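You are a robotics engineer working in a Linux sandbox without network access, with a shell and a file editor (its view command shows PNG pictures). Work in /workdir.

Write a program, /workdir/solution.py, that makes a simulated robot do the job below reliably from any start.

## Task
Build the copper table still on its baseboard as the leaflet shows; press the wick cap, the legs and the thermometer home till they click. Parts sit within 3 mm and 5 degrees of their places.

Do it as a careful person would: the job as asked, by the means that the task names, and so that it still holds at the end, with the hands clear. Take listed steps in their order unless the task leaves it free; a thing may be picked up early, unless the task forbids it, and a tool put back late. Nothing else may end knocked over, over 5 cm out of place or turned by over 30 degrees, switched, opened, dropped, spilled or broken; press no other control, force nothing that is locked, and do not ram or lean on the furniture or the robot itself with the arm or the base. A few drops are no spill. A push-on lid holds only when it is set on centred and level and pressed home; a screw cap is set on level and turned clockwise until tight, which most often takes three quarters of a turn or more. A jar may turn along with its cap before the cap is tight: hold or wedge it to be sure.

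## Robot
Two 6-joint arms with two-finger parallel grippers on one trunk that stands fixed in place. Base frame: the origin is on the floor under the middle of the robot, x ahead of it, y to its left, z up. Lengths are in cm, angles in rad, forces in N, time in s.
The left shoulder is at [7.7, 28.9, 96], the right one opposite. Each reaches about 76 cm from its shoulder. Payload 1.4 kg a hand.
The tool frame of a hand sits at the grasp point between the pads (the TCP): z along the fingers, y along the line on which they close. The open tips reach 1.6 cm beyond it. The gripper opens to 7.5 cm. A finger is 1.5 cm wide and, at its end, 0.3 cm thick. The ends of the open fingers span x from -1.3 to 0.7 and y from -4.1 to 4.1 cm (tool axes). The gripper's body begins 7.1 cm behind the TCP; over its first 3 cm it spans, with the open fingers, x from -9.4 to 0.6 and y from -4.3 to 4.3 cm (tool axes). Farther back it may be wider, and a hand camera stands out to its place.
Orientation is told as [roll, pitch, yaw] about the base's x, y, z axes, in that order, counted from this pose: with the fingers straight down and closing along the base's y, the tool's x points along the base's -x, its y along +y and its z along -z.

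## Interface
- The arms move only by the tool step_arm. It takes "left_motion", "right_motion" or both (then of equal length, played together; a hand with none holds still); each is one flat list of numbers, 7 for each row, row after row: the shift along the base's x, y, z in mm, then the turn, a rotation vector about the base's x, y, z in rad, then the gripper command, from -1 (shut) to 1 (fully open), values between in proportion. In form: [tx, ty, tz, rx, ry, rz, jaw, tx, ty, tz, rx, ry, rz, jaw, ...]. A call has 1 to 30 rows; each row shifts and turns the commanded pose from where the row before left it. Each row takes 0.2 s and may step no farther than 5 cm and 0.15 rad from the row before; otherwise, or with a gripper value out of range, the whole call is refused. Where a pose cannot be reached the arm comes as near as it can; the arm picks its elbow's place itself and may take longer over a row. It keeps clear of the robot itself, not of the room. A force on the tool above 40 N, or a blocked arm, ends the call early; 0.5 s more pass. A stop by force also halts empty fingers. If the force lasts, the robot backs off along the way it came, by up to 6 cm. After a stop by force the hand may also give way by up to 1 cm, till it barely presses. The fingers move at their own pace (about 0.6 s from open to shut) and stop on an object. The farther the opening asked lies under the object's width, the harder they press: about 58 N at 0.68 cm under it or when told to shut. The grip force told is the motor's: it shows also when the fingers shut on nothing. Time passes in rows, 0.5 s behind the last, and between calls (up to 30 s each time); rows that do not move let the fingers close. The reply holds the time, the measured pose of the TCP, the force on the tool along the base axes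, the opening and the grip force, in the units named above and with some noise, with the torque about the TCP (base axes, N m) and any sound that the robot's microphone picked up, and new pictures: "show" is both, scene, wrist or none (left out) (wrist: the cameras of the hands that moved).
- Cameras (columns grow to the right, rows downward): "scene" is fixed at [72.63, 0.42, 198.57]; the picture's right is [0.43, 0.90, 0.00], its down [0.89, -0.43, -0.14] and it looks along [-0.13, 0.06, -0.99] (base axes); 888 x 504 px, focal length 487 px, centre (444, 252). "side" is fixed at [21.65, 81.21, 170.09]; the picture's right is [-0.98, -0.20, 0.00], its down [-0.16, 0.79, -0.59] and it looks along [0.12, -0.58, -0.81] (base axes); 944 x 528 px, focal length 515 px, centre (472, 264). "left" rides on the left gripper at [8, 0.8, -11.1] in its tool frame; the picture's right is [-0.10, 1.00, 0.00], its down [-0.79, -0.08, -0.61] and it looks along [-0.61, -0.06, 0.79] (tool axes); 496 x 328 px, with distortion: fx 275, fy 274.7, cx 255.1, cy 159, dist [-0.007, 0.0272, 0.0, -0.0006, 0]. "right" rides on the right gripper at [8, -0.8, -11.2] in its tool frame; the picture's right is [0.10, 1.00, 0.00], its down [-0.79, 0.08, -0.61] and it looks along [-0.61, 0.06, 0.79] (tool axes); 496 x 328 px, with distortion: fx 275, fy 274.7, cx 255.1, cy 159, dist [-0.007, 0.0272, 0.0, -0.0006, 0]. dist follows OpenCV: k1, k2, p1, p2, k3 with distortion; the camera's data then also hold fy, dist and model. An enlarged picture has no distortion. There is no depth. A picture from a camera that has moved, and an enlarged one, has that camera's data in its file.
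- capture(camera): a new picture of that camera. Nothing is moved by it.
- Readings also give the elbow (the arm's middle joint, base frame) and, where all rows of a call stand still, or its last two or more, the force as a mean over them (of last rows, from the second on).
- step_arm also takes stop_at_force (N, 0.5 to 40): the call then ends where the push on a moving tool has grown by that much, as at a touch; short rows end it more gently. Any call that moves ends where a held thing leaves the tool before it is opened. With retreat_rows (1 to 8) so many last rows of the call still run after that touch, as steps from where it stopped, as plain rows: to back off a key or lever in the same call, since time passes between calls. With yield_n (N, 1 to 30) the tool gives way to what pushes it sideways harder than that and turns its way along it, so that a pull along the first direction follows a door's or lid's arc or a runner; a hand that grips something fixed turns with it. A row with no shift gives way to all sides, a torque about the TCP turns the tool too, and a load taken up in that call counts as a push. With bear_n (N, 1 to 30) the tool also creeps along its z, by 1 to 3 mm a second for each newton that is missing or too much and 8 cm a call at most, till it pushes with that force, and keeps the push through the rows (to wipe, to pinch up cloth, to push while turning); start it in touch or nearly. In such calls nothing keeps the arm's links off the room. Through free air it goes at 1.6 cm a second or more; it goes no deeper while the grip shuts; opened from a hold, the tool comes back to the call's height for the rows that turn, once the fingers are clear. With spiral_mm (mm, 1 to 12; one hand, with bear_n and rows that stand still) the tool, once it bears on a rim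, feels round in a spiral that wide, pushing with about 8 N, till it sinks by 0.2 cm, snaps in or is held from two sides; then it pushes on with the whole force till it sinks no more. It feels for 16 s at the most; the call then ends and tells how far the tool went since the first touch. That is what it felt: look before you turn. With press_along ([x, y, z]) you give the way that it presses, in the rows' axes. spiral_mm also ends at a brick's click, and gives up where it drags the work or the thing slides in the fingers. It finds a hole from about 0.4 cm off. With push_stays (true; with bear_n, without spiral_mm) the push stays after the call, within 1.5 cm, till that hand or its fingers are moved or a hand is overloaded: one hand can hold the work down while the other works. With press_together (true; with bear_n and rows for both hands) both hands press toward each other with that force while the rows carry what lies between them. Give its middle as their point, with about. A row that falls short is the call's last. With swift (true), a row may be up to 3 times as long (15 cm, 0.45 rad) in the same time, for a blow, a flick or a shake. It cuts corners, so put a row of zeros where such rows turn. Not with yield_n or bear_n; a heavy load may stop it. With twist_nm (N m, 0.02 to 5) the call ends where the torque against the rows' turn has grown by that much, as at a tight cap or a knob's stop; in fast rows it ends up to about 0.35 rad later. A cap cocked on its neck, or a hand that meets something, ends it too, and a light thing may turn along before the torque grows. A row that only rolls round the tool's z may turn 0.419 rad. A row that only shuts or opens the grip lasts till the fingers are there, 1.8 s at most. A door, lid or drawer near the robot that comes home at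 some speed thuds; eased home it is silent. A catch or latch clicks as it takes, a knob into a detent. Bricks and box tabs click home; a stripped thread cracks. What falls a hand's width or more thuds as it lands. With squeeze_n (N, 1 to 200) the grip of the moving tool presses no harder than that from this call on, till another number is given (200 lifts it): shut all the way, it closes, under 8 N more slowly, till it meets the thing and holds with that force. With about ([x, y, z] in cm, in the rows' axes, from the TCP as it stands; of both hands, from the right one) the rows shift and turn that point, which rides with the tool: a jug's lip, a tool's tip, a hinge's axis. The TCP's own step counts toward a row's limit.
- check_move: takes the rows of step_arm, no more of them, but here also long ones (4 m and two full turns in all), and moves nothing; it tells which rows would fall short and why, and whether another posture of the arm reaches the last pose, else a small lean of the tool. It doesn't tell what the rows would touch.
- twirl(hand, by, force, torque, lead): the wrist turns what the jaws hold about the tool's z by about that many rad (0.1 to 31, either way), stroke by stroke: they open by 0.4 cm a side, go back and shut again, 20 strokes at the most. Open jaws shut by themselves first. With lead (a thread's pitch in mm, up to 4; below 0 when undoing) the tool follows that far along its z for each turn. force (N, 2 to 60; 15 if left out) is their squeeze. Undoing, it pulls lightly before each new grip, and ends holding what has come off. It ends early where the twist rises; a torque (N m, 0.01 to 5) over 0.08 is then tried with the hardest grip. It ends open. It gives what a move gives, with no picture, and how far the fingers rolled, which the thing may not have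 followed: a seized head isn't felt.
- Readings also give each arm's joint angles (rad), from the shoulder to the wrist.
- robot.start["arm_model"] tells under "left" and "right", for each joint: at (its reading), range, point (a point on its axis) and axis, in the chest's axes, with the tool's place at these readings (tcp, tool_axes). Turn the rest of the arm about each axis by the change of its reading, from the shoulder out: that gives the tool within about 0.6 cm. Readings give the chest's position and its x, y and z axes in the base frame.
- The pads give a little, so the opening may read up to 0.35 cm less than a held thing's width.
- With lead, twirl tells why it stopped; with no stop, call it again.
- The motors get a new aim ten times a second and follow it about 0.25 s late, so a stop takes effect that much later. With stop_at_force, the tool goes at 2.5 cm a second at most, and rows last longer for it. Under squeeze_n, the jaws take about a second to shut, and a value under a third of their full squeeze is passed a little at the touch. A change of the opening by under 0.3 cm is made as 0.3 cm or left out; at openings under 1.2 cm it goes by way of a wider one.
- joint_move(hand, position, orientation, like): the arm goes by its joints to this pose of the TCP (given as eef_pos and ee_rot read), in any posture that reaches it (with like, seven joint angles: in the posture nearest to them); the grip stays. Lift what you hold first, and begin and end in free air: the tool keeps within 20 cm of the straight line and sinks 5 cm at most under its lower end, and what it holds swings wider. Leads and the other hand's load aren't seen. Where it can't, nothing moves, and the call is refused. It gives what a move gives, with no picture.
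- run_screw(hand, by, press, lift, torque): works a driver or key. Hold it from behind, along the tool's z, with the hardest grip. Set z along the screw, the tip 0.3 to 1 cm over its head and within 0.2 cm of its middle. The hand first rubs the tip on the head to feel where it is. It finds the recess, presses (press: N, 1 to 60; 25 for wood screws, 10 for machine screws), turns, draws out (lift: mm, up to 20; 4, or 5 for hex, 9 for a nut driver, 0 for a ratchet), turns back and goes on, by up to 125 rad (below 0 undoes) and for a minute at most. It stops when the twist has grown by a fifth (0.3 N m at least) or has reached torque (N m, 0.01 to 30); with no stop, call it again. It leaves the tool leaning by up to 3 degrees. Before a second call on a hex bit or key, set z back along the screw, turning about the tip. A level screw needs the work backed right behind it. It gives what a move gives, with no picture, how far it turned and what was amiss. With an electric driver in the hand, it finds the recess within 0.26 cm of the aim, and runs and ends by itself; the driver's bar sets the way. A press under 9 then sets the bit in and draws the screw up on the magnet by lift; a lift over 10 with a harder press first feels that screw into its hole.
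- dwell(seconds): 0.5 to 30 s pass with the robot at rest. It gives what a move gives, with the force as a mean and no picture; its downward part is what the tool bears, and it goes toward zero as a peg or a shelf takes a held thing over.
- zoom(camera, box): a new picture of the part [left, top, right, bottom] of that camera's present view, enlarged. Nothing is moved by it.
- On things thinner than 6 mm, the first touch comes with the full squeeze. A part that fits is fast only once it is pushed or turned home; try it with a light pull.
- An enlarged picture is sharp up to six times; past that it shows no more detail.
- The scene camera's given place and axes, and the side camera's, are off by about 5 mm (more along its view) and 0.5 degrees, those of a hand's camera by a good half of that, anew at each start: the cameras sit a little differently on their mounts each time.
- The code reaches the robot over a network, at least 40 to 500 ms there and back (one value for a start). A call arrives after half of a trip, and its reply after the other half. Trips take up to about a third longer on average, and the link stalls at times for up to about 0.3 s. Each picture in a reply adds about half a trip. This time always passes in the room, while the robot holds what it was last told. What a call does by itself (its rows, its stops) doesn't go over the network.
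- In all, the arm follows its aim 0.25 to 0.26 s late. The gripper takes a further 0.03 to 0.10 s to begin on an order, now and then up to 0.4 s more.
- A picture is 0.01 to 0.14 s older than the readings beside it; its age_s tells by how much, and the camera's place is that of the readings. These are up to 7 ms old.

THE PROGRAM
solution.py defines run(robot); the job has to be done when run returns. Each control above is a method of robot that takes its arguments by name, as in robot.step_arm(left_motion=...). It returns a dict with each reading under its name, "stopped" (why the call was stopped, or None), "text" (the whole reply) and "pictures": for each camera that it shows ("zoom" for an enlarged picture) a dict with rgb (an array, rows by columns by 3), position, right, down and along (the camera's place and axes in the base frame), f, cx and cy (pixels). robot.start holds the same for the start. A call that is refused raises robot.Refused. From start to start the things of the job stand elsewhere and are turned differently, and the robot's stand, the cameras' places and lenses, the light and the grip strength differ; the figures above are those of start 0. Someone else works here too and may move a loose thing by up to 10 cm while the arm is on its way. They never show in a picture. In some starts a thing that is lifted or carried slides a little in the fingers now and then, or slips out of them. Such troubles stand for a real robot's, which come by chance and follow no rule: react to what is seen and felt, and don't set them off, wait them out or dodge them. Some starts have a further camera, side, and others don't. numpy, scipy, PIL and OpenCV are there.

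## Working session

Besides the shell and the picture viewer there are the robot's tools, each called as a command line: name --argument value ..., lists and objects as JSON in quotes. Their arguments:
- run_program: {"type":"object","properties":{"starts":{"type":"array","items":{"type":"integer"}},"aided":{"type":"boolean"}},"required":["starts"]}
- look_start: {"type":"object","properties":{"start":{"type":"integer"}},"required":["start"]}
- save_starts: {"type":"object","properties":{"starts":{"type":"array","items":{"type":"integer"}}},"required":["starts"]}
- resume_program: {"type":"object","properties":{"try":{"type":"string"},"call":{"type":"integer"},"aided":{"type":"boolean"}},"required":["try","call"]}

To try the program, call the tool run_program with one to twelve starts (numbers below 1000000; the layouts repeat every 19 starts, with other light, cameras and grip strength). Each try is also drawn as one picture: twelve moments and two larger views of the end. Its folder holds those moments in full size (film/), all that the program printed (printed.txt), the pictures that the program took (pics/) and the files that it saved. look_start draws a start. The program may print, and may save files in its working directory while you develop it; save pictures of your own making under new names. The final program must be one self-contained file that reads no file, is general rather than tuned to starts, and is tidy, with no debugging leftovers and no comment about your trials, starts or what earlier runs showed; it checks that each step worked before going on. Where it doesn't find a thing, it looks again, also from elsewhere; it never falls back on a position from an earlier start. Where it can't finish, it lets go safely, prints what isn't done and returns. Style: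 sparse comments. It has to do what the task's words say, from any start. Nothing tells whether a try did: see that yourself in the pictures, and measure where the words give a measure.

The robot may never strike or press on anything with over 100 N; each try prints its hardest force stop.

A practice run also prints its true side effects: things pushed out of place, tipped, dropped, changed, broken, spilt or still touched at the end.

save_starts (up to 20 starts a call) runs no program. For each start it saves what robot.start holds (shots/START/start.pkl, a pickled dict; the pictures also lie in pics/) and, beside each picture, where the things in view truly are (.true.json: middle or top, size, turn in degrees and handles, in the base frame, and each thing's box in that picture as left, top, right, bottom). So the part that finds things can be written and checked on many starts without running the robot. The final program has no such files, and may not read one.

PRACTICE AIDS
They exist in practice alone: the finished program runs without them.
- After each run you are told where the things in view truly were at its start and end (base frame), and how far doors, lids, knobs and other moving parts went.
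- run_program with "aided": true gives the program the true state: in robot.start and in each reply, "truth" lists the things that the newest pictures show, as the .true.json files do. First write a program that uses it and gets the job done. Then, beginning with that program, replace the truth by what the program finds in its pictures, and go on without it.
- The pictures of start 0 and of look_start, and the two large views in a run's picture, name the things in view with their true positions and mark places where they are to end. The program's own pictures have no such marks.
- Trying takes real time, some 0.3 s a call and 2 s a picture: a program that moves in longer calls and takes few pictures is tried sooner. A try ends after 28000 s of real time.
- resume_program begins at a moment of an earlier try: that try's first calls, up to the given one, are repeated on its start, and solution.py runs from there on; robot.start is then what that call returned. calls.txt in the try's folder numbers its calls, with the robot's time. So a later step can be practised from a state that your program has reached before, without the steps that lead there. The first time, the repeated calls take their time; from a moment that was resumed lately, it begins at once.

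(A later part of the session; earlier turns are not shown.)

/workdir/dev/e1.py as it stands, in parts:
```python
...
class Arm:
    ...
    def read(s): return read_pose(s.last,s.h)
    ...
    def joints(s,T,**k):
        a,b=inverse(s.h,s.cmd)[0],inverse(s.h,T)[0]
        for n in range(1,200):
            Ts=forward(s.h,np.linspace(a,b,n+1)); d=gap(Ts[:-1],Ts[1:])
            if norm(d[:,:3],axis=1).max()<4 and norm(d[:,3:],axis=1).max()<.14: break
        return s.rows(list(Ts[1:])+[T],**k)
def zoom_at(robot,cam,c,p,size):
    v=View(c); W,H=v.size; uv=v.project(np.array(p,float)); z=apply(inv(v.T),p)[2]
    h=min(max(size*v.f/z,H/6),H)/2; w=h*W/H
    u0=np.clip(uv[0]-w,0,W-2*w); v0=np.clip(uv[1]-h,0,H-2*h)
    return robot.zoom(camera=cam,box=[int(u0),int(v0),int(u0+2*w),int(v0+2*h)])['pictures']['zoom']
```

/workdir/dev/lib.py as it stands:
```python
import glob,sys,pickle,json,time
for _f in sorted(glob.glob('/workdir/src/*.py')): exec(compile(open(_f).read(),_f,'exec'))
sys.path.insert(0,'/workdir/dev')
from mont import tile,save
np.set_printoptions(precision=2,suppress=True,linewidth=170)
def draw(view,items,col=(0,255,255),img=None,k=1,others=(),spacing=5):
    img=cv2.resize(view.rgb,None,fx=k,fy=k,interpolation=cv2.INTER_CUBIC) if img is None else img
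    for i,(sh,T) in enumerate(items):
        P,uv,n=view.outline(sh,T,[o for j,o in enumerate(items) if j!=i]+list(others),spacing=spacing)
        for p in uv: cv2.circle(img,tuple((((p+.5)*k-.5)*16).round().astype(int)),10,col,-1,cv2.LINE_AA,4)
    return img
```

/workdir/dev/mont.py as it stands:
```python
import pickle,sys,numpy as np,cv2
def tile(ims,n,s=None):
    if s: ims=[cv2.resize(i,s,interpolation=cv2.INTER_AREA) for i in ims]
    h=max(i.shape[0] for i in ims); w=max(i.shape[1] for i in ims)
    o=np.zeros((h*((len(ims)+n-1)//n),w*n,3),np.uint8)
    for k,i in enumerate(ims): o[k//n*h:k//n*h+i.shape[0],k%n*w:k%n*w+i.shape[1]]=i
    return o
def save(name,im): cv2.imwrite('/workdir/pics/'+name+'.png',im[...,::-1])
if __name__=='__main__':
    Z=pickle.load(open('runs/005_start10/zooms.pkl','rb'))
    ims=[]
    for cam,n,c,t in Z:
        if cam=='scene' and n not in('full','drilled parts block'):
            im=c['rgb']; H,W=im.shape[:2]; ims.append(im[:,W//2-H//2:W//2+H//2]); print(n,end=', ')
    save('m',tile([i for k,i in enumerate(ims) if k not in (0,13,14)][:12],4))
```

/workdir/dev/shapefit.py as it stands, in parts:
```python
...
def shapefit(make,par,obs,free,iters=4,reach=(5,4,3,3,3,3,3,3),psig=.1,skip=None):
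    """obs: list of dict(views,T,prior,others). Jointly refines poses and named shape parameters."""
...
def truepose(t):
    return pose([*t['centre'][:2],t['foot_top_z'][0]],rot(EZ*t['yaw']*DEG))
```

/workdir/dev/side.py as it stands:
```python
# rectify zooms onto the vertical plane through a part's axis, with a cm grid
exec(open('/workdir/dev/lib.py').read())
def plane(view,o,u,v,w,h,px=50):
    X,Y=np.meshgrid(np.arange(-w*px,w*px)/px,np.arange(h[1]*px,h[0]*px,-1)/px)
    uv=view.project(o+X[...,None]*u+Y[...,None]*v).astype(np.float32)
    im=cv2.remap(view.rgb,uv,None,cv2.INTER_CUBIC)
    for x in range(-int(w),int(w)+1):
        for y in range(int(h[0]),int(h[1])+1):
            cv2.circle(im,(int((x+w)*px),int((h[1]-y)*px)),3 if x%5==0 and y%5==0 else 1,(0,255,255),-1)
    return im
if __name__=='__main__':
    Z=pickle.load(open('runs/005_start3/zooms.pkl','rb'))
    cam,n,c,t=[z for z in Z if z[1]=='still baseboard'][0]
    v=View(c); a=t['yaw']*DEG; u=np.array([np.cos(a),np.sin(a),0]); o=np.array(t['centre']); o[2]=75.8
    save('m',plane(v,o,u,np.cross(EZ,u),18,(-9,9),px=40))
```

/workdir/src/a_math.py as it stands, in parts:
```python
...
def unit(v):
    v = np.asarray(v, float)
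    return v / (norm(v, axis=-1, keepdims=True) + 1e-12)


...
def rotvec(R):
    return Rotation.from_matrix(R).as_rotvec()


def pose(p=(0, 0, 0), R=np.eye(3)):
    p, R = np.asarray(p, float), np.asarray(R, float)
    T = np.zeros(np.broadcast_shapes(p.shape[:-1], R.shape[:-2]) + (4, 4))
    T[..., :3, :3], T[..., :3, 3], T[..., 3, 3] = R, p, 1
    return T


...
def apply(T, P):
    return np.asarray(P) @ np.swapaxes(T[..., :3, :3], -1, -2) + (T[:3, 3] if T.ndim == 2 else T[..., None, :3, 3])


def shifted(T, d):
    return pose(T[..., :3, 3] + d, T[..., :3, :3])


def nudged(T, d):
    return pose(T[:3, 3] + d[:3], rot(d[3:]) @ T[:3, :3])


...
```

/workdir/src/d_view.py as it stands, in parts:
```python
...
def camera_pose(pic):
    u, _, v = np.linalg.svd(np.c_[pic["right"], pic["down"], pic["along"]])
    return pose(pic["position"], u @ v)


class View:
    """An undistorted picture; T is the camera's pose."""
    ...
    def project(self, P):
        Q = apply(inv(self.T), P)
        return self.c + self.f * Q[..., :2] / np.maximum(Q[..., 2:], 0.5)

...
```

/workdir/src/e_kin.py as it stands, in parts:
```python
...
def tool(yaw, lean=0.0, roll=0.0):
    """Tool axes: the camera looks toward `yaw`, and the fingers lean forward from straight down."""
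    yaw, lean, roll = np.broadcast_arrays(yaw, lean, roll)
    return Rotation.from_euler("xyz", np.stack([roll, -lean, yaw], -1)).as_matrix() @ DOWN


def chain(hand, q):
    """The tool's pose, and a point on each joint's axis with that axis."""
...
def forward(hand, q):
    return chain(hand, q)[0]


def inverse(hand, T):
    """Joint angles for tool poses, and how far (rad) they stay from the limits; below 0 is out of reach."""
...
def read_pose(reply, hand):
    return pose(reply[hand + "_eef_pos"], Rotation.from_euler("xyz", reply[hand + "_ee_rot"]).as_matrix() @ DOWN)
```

```bash
cd /workdir; cat > dev/t2.py <<'EOF'
exec(open('/workdir/dev/lib.py').read())
from scipy.optimize import least_squares
O=pickle.load(open('dev/cal_obs.pkl','rb'))
def torque(h,q):
    T,P,A=chain(h,q)
    com=[(P[1]+P[2])/2,(P[2]+P[3])/2,(P[3]+P[4])/2,apply(T,[-4.4,0,-11])]; m=[1.5,1.0,.8,.8]; first=[1,2,3,5]
    return np.array([sum(np.cross(c-P[j],-9.81*mm*EZ)@A[j]/100 for c,mm,f in zip(com,m,first) if f>=j) for j in range(6)])
for (s,h),L in O.items():
    q=np.array([inverse(h,o['read'])[0] for o in L]); lag=np.array([inverse(h,o['cmd'])[0] for o in L])-q; tq=np.array([torque(h,x) for x in q])
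    def res(x,use):
        off,mt,bd,cp,bl=x[:6]*use[0],x[6:12]*use[1],x[12:18]*use[2],x[18:24]*use[3],x[24:30]*use[4]
        out=[]
        for o,qq,l,t in zip(L,q,lag,tq):
            M=inv(o['read'])@o['cam']
            C=forward(h,qq+off+cp*t+bl*np.tanh(l/.004))@nudged(M,mt)
            Ct=nudged(o['board'],bd)@inv(o['obs'])
            out.append(gap(C@inv(M),Ct@inv(M))*[1,1,1,1/DEG/2,1/DEG/2,1/DEG/2])
        return np.r_[np.ravel(out),x[:6]*.5,x[6:9]*.1,x[9:12]*6,x[12:15]*np.array([1,1,1])*.7,x[15:18]*np.array([100,100,6]),x[18:]*1]
    print(s,h,'errs',np.abs([gap(o['read'],o['board']@inv(o['obs'])@inv(o['cam'])@o['read']) for o in L]).mean(0)*[1,1,1,1/DEG,1/DEG,1/DEG])
    for use in ((1,1,1,0,0),(1,1,1,1,0),(1,1,1,1,1)):
        r=least_squares(res,np.zeros(30),args=(use,)); e=r.fun[:6*len(L)].reshape(-1,6); x=r.x
        print('  rms',np.sqrt((e**2).mean(0))*[1,1,1,2,2,2],'off',x[:6]/DEG,'mount',x[6:9],x[9:12]/DEG,*(('\n        comp',x[18:24]/DEG,'bl',x[24:]/DEG,'board',x[12:15]) if use[4] else ()))
EOF
python3 dev/t2.py
```

```text
16 left errs [0.24 0.23 0.25 0.7  0.22 1.01]
  rms [0.05 0.08 0.08 0.12 0.15 0.15] off [ 0.43 -0.25  0.61 -0.54 -0.75 -0.86] mount [-0.39 -0.22  0.2 ] [-0.02  0.06  0.  ]
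  rms [0.05 0.07 0.07 0.09 0.13 0.14] off [ 0.42 -0.77 -2.09 -0.29 -0.7  -0.89] mount [-0.38 -0.23  0.27] [-0.01  0.09  0.01]
  rms [0.05 0.06 0.06 0.1  0.12 0.13] off [ 0.4  -0.78 -1.99 -0.32 -0.69 -0.92] mount [-0.38 -0.22  0.23] [0.   0.09 0.01] 
        comp [ 0.    0.07  0.42  0.42 -0.24 -0.  ] bl [-0.06 -0.04  0.05  0.03  0.03 -0.05] board [ 0.16 -0.09  0.05]
16 right errs [0.28 0.13 0.56 0.7  0.11 0.12]
  rms [0.05 0.07 0.07 0.1  0.1  0.08] off [-0.02  0.49  0.02 -0.09 -0.15 -0.21] mount [0.06 0.36 0.29] [ 0.28  0.19 -0.06]
  rms [0.06 0.06 0.05 0.08 0.09 0.07] off [ 0.   -0.46 -2.8   0.11 -0.23 -0.08] mount [0.07 0.38 0.4 ] [ 0.27  0.17 -0.07]
  rms [0.05 0.05 0.04 0.08 0.07 0.06] off [-0.01 -0.27 -3.04  0.06 -0.23 -0.12] mount [0.1  0.37 0.32] [ 0.26  0.17 -0.08] 
        comp [-0.    0.06  0.54  0.41  0.05 -0.  ] bl [-0.12 -0.04 -0.04 -0.01 -0.05 -0.07] board [0.02 0.03 0.01]
2 left errs [0.08 0.16 0.31 1.1  0.8  1.01]
  rms [0.05 0.06 0.08 0.08 0.13 0.13] off [ 0.56 -0.21  0.75 -0.89 -1.96  1.47] mount [-0.17  0.15  0.2 ] [-0.06  0.26 -0.02]
  rms [0.05 0.06 0.08 0.07 0.11 0.13] off [ 0.57 -0.81 -3.4  -0.67 -1.97  1.48] mount [-0.15  0.14  0.24] [-0.07  0.24 -0.03]
  rms [0.05 0.05 0.08 0.06 0.09 0.08] off [ 0.57 -0.85 -4.47 -0.59 -1.97  1.53] mount [-0.13  0.12  0.19] [-0.06  0.22 -0.02] 
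        comp [-0.    0.07  0.93 -0.3   0.56 -0.  ] bl [-0.17 -0.02  0.03 -0.01 -0.01 -0.04] board [ 0.12 -0.09  0.03]
2 right errs [0.2  0.38 0.52 2.03 3.43 4.31]
  rms [0.04 0.07 0.09 0.08 0.09 0.1 ] off [-1.35  0.48  0.18  1.33  1.82  4.77] mount [-0.08 -0.18  0.36] [-0.28 -0.15  0.04]
  rms [0.03 0.06 0.07 0.08 0.06 0.1 ] off [-1.34 -0.32 -3.32  1.82  1.78  4.8 ] mount [-0.06 -0.17  0.51] [-0.27 -0.19  0.06]
  rms [0.03 0.05 0.07 0.06 0.06 0.1 ] off [-1.34 -0.25 -3.45  1.82  1.78  4.8 ] mount [-0.03 -0.17  0.48] [-0.27 -0.19  0.06] 
        comp [ 0.    0.07  0.6   0.47  0.3  -0.  ] bl [-0.12 -0.   -0.02  0.01 -0.07 -0.06] board [-0.1  -0.04 -0.02]
10 left errs [0.29 0.43 0.1  0.84 1.74 2.31]
  rms [0.06 0.07 0.05 0.11 0.14 0.11] off [ 0.7   0.58 -0.35  1.96 -1.28  2.8 ] mount [ 0.13  0.19 -0.16] [-0.27 -0.08 -0.03]
  rms [0.05 0.06 0.05 0.11 0.1  0.11] off [ 0.7   0.77 -3.43  2.24 -1.24  2.84] mount [ 0.13  0.18 -0.03] [-0.25 -0.06 -0.02]
  rms [0.04 0.06 0.05 0.11 0.09 0.1 ] off [ 0.71  0.77 -3.58  2.24 -1.24  2.87] mount [ 0.15  0.17 -0.04] [-0.25 -0.1  -0.02] 
        comp [-0.    0.01  0.5   0.43 -0.45 -0.  ] bl [-0.09 -0.04 -0.02 -0.   -0.06 -0.01] board [-0.23  0.12 -0.  ]
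10 right errs [0.36 0.16 0.23 1.76 1.4  1.39]
  rms [0.06 0.07 0.07 0.08 0.13 0.1 ] off [-0.61  0.39 -0.03 -0.39  1.59  1.49] mount [-0.21  0.19 -0.1 ] [-0.26 -0.41  0.01]
  rms [0.06 0.06 0.04 0.07 0.09 0.1 ] off [-0.61 -0.77 -0.86 -0.2   1.58  1.61] mount [-0.19  0.22  0.01] [-0.21 -0.46 -0.01]
  rms [0.05 0.04 0.04 0.06 0.07 0.08] off [-0.69 -0.78 -1.06 -0.16  1.6   1.56] mount [-0.21  0.22  0.01] [-0.24 -0.48 -0.02] 
        comp [-0.    0.08  0.2   0.57  0.92  0.  ] bl [-0.15 -0.02 -0.02 -0.04 -0.01 -0.05] board [0.11 0.13 0.01]
```

```bash
cd /workdir; cat > solution.py <<'EOF'
exec(open('/workdir/dev/e1.py').read())
def run(robot):
    A={h:Arm(robot,h) for h in HANDS}
    park={'left':pose([14,50,99],tool(1.2)),'right':pose([12,-50,99],tool(-1.3))}
    for h in HANDS: A[h].joints(park[h])
    tr=robot.capture(camera='scene')['truth']
    out=[]; rng=np.random.default_rng(1)
    for h in HANDS:
        a=A[h]; mount=inv(read_pose(robot.start,h))@camera_pose(robot.start['pictures'][h])
        for t in tr:
            if t['name'] in('still baseboard','ring rest','leaflet'): continue
            c=np.array(t['centre']); C=[]
            for _ in range(4000):
                yaw=rng.uniform(-np.pi,np.pi); lean=rng.uniform(0,.9); R=tool(yaw,lean); dist=rng.uniform(20,42)
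                d=R@unit(mount[:3,2]-rng.uniform(.12,.35)*mount[:3,1])
                T=pose(c-d*dist-R@mount[:3,3],R); cam=(T@mount)[:3,3]
                if inverse(h,T)[1]>.05 and 88.5<T[2,3] and 24<T[0,3]<56 and cam[2]>89 and cam[0]>21 and abs(T[1,3])<56:
                    C.append((-d[2]+dist*.006,T,dist))
            if not C: continue
            C.sort(key=lambda x:x[0])
            if C[0][0]>.72: continue
            for _,T,dist in C[:1]:
                a.joints(shifted(a.cmd,[0,0,max(0,94-a.cmd[2,3])])); a.joints(shifted(T,[0,0,max(0,94-T[2,3])]))
                r=a.joints(T,show='wrist')
                out.append((h,t['name'],zoom_at(robot,h,r['pictures'][h],c,max(t['size'])*1.1+2),t,r['pictures'][h]))
        a.joints(shifted(a.cmd,[0,0,max(0,94-a.cmd[2,3])])); a.joints(park[h])
    pickle.dump(out,open('sides.pkl','wb'))
EOF
```

```text
(no output)
```

run_program --starts '[16,3]' --aided true

```text
start 16: the program ran to its end; ended at 217 s after 107 calls; force stops 0; side effects: none; picture: runs/007_start16/film.png
truly, at the start (base frame, cm): still baseboard middle [43.0, 10.0, 78.4], turned -90.0 degrees; spirit burner middle [26.7, 13.7, 75.8], turned -103.0 degrees; stand ring middle [54.0, 38.8, 75.9], turned -86.0 degrees; copper boiler middle [27.6, 30.7, 78.4], turned -80.0 degrees; herb sieve middle [60.4, 23.4, 76.8], turned -95.0 degrees; onion head middle [43.6, -22.0, 78.9], turned -86.0 degrees; receiving glass middle [22.9, -0.7, 76.3], turned 128.0 degrees; copper cooler middle [29.3, -15.0, 77.9], turned -26.0 degrees; copper coil middle [37.9, -30.6, 76.6], turned -41.0 degrees; wick cap middle [29.6, -3.2, 75.3], turned -180.0 degrees; stand leg middle [53.5, -14.3, 79.6], turned -92.0 degrees;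 stand leg middle [53.4, -17.7, 79.6], turned -92.0 degrees; stand leg middle [53.2, -21.2, 79.6], turned -92.0 degrees; dial thermometer middle [57.3, -5.9, 75.8], turned 125.0 degrees; ring rest middle [54.0, 38.8, 74.9], turned -106.0 degrees; drilled parts block middle [53.2, -23.5, 75.1], turned -92.0 degrees
truly, at the end (base frame, cm): still baseboard middle [43.0, 10.0, 78.4], turned -90.0 degrees; spirit burner middle [26.7, 13.7, 75.8], turned -103.0 degrees; stand ring middle [54.0, 38.8, 75.9], turned -86.0 degrees; copper boiler middle [27.6, 30.7, 78.4], turned -80.0 degrees; herb sieve middle [60.4, 23.4, 76.8], turned -95.0 degrees; onion head middle [43.6, -22.0, 78.9], turned -86.0 degrees; receiving glass middle [22.9, -0.7, 76.3], turned 128.0 degrees; copper cooler middle [29.3, -15.0, 77.9], turned -26.0 degrees; copper coil middle [37.9, -30.6, 76.6], turned -41.0 degrees; wick cap middle [29.6, -3.2, 75.3], turned -180.0 degrees; stand leg middle [53.5, -14.3, 79.6], turned -92.0 degrees; stand leg middle [53.4, -17.7, 79.6], turned -92.0 degrees; stand leg middle [53.2, -21.2, 79.6], turned -92.0 degrees; dial thermometer middle [57.3, -5.9, 75.8], turned 125.0 degrees; drilled parts block middle [53.2, -23.5, 75.1], turned -92.0 degrees; leaflet middle [74.6, -3.2, 87.3], turned -96.0 degrees

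start 3: the program ran to its end; ended at 211 s after 103 calls; force stops 0; side effects: none; picture: runs/007_start3/film.png
truly, at the start (base frame, cm): still baseboard middle [53.0, 5.0, 78.4], turned -90.0 degrees; spirit burner middle [38.0, 13.6, 75.8], turned -131.0 degrees; stand ring middle [52.2, 38.6, 75.9], turned -73.0 degrees; copper boiler middle [36.1, 46.4, 78.4], turned -6.0 degrees; herb sieve middle [33.1, 25.5, 76.8], turned -3.0 degrees; onion head middle [45.9, -27.2, 78.9], turned -86.0 degrees; receiving glass middle [36.7, -1.6, 76.3], turned -38.0 degrees; copper cooler middle [34.2, -20.7, 77.9], turned 25.0 degrees; copper coil middle [72.2, -36.8, 76.6], turned 3.0 degrees; wick cap middle [66.8, 8.1, 75.3], turned 5.0 degrees; stand leg middle [56.4, -21.8, 79.6], turned -88.0 degrees; stand leg middle [56.5, -25.3, 79.6], turned -88.0 degrees; stand leg middle [56.6, -28.8, 79.6], turned -88.0 degrees; dial thermometer middle [65.4, -2.0, 75.8], turned 131.0 degrees; ring rest middle [52.2, 38.6, 74.9], turned -93.0 degrees; drilled parts block middle [56.7, -31.0, 75.1], turned -88.0 degrees
truly, at the end (base frame, cm): still baseboard middle [53.0, 5.0, 78.4], turned -90.0 degrees; spirit burner middle [38.0, 13.6, 75.8], turned -131.0 degrees; stand ring middle [52.2, 38.6, 75.9], turned -73.0 degrees; copper boiler middle [36.1, 46.4, 78.4], turned -6.0 degrees; herb sieve middle [33.1, 25.5, 76.8], turned -3.0 degrees; onion head middle [45.9, -27.2, 78.9], turned -86.0 degrees; receiving glass middle [36.7, -1.6, 76.3], turned -38.0 degrees; copper cooler middle [34.2, -20.7, 77.9], turned 25.0 degrees; copper coil middle [72.2, -36.8, 76.6], turned 3.0 degrees; wick cap middle [66.8, 8.1, 75.3], turned 5.0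 degrees; stand leg middle [56.4, -21.8, 79.6], turned -88.0 degrees; stand leg middle [56.5, -25.3, 79.6], turned -88.0 degrees; stand leg middle [56.6, -28.8, 79.6], turned -88.0 degrees; dial thermometer middle [65.4, -2.0, 75.8], turned 131.0 degrees
```

```bash
cd /workdir; cat > dev/t.py <<'EOF'
exec(open('/workdir/dev/lib.py').read())
ims=[]
for s in (16,3):
    D=pickle.load(open(f'runs/007_start{s}/sides.pkl','rb'))
    for k,(h,n,z,t,full) in enumerate(D):
        im=np.ascontiguousarray(z['rgb'][::-1,::-1][:,60:436]); d=np.array(t['centre'])-z['position']
        cv2.putText(im,'%d.%d %.0f'%(s,k,np.degrees(np.arcsin(-unit(d)[2]))),(5,20),0,.6,(255,255,0),2); ims.append(im)
print(len(ims)); save('m',cv2.resize(tile(ims,7),None,fx=.72,fy=.72,interpolation=cv2.INTER_AREA))
EOF
python3 dev/t.py
```

```text
49
```

View /workdir/pics/m.png

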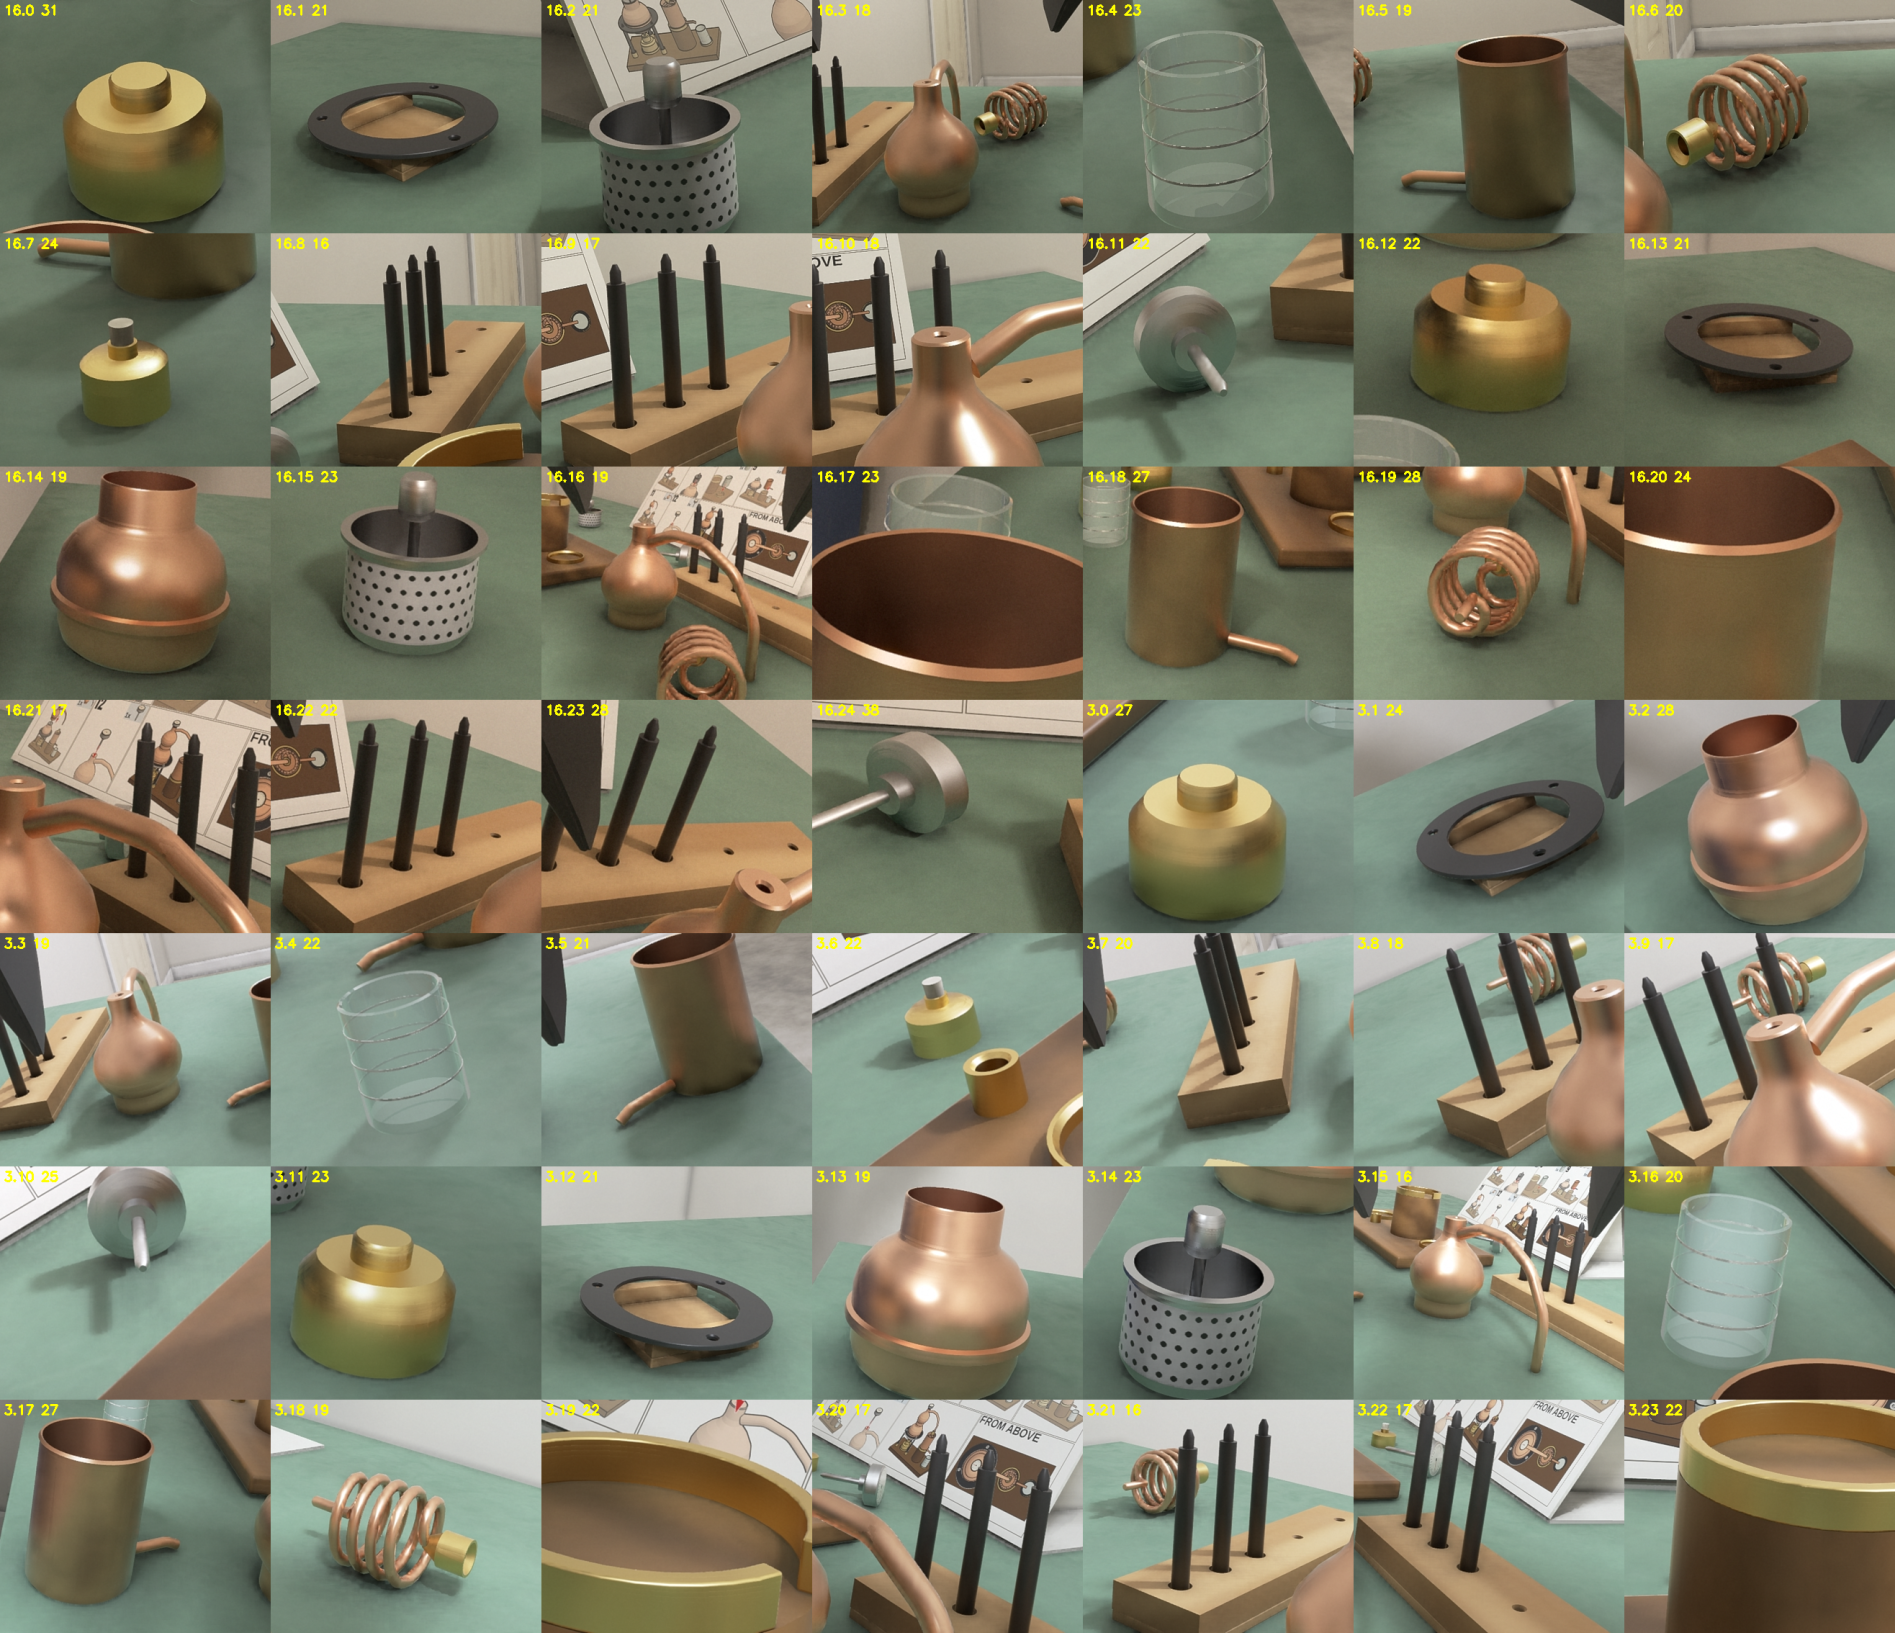

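```bash
cd /workdir; cat > dev/calib16.py <<'EOF'
exec(open('/workdir/dev/shapefit.py').read())
from scipy.optimize import least_squares
O=pickle.load(open('/workdir/dev/cal_obs.pkl','rb'))
CAL={}
for (s,h),L in O.items():
    M=np.mean([inv(o['read'])@o['cam'] for o in L],0); M=pose(M[:3,3],rot(rotvec(M[:3,:3])))
    def cam(x,C,h=h,M=M): return forward(h,inverse(h,C@inv(M))[0]+x[:6])@nudged(M,x[6:12])
    def res(x): return np.r_[np.ravel([gap(cam(x,o['cam']),o['board']@inv(o['obs']))*[1,1,1,20,20,20] for o in L]),x[:6]*.5,x[6:9]*.1,x[9:12]*6]
    x=least_squares(res,np.zeros(12)).x; CAL[s,h]=(lambda C,x=x,cam=cam: cam(x,C),nudged(M,x[6:12]))
def hview(s,h,pic): return View(pic,CAL[s,h][0](camera_pose(pic)))
EOF
cat > dev/t.py <<'EOF'
exec(open('/workdir/dev/calib16.py').read())
from side import plane
D=pickle.load(open('runs/007_start16/sides.pkl','rb'))
ims=[]
for k,off,w,hh,ax in ((12,0,3.2,(-1,5.4),0),(7,0,2,(-.8,3.2),0),(15,0,3.5,(-1,6),0),(4,0,3,(-.8,5.2),0),(14,0,5.5,(-1.2,9.8),0),(3,-4.85,5.8,(-1.2,10.4),0),(9,0,2,(7,11),0),(5,-1.9,7.5,(-1.5,10),1)):
    h,n,z,t,full=D[k]; v=hview(16,h,z); T=truepose(t)@pose([off,0,0]); o=T[:3,3]
    u=unit(np.cross(o-v.eye,EZ)) if not ax else T[:3,0]
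    ims.append(plane(v,o,u,EZ,w,hh,px=int(480/2/w)))
a=tile(ims,4)
h,n,z,t,full=D[16]; v=hview(16,h,z); T=truepose(t)@pose([-4.85,0,0])
b=plane(v,T[:3,3]+5*T[:3,0],T[:3,0],EZ,10,(-1,11),px=48)
Z=pickle.load(open('runs/005_start3/zooms.pkl','rb')); c=[]
for nm,w in (('copper coil',6),('dial thermometer',4)):
    cam,n,z,t=[x for x in Z if x[1]==nm][0]; v=View(z); f=1.65*EX+.64*EY-.63*EZ; u=rot(EZ*t['yaw']*DEG)@EX
    c.append(plane(v,np.array(t['centre'])+f,u,np.cross(EZ,u),w,(-w*1.1,w*1.1),px=int(240/w)))
o=np.zeros((a.shape[0]+576,1920,3),np.uint8); o[:a.shape[0],:a.shape[1]]=a; y=a.shape[0]; o[y:y+b.shape[0],:960]=b
for i,x in enumerate(c): o[y:y+x.shape[0],960+480*i:960+480*i+x.shape[1]]=x
save('m',o)
EOF
python3 dev/t.py
```

```text
(no output)
```

View /workdir/pics/m.png

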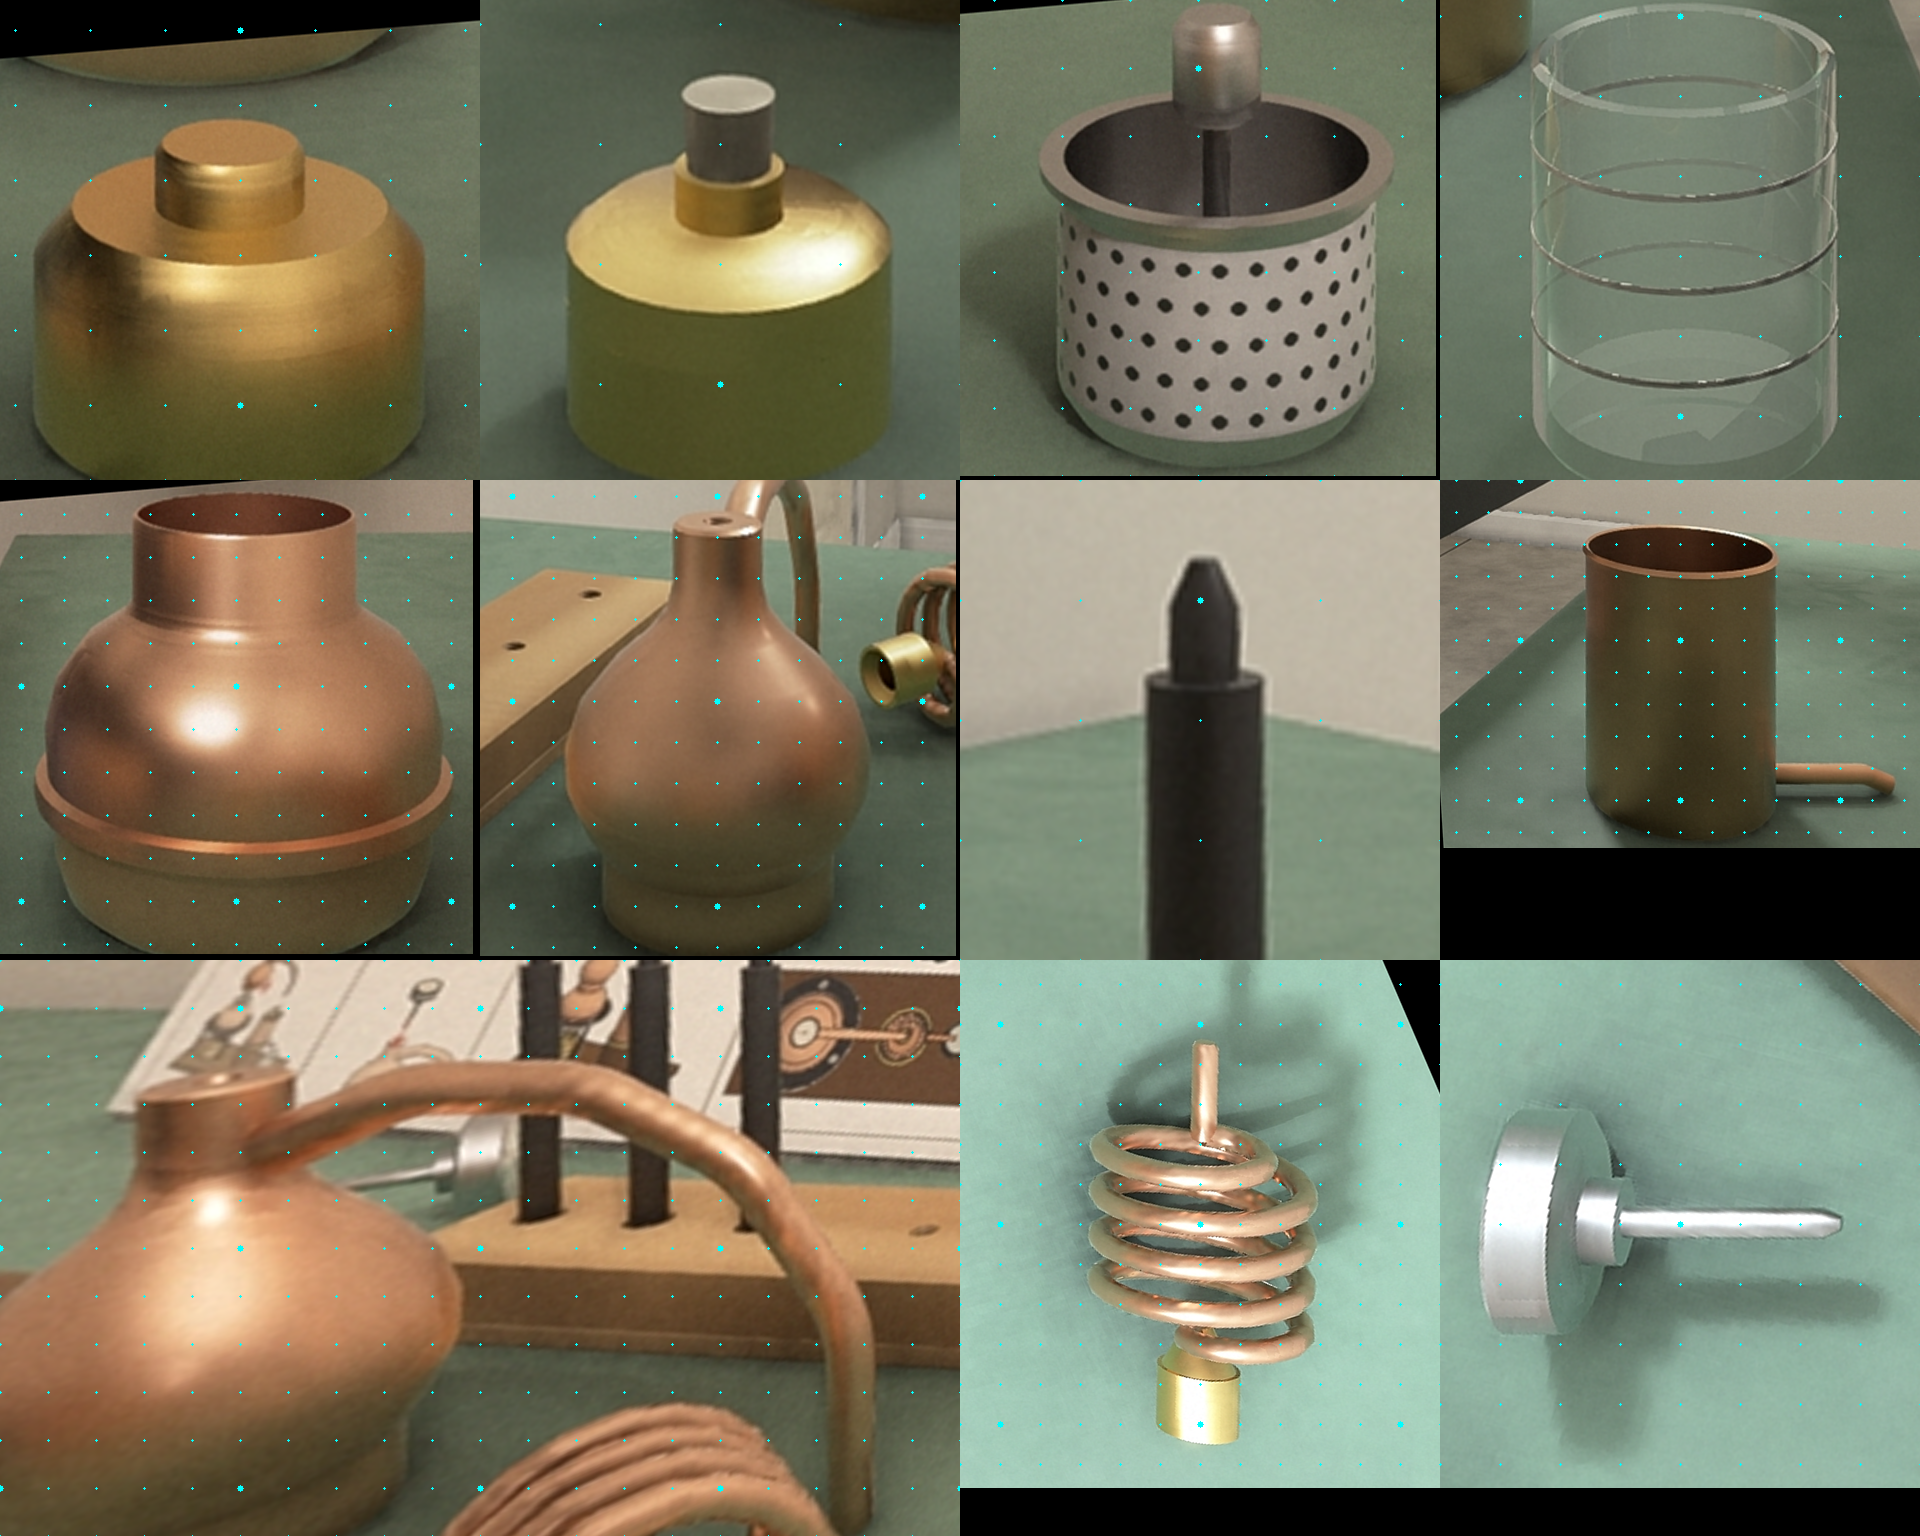

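```bash
cd /workdir; cat > dev/t.py <<'EOF'
exec(open('/workdir/dev/lib.py').read())
ims=[]
for s,k in ((16,6),(16,19),(3,18)):
    D=pickle.load(open(f'runs/007_start{s}/sides.pkl','rb')); ims.append(cv2.resize(np.ascontiguousarray(D[k][2]['rgb'][::-1,::-1][10:310,100:400]),(500,500),interpolation=cv2.INTER_CUBIC))
for s in (3,12,10):
    for cam,n,z,t in pickle.load(open(f'runs/005_start{s}/zooms.pkl','rb')):
        if n=='copper coil':
            uv=View(z).project(np.array(t['centre'])).astype(int); ims.append(cv2.resize(cv2.getRectSubPix(z['rgb'],(380,380),tuple(map(float,uv))),(500,500),interpolation=cv2.INTER_CUBIC))
save('m',tile(ims[:8],4))
EOF
python3 dev/t.py
```

```text
(no output)
```

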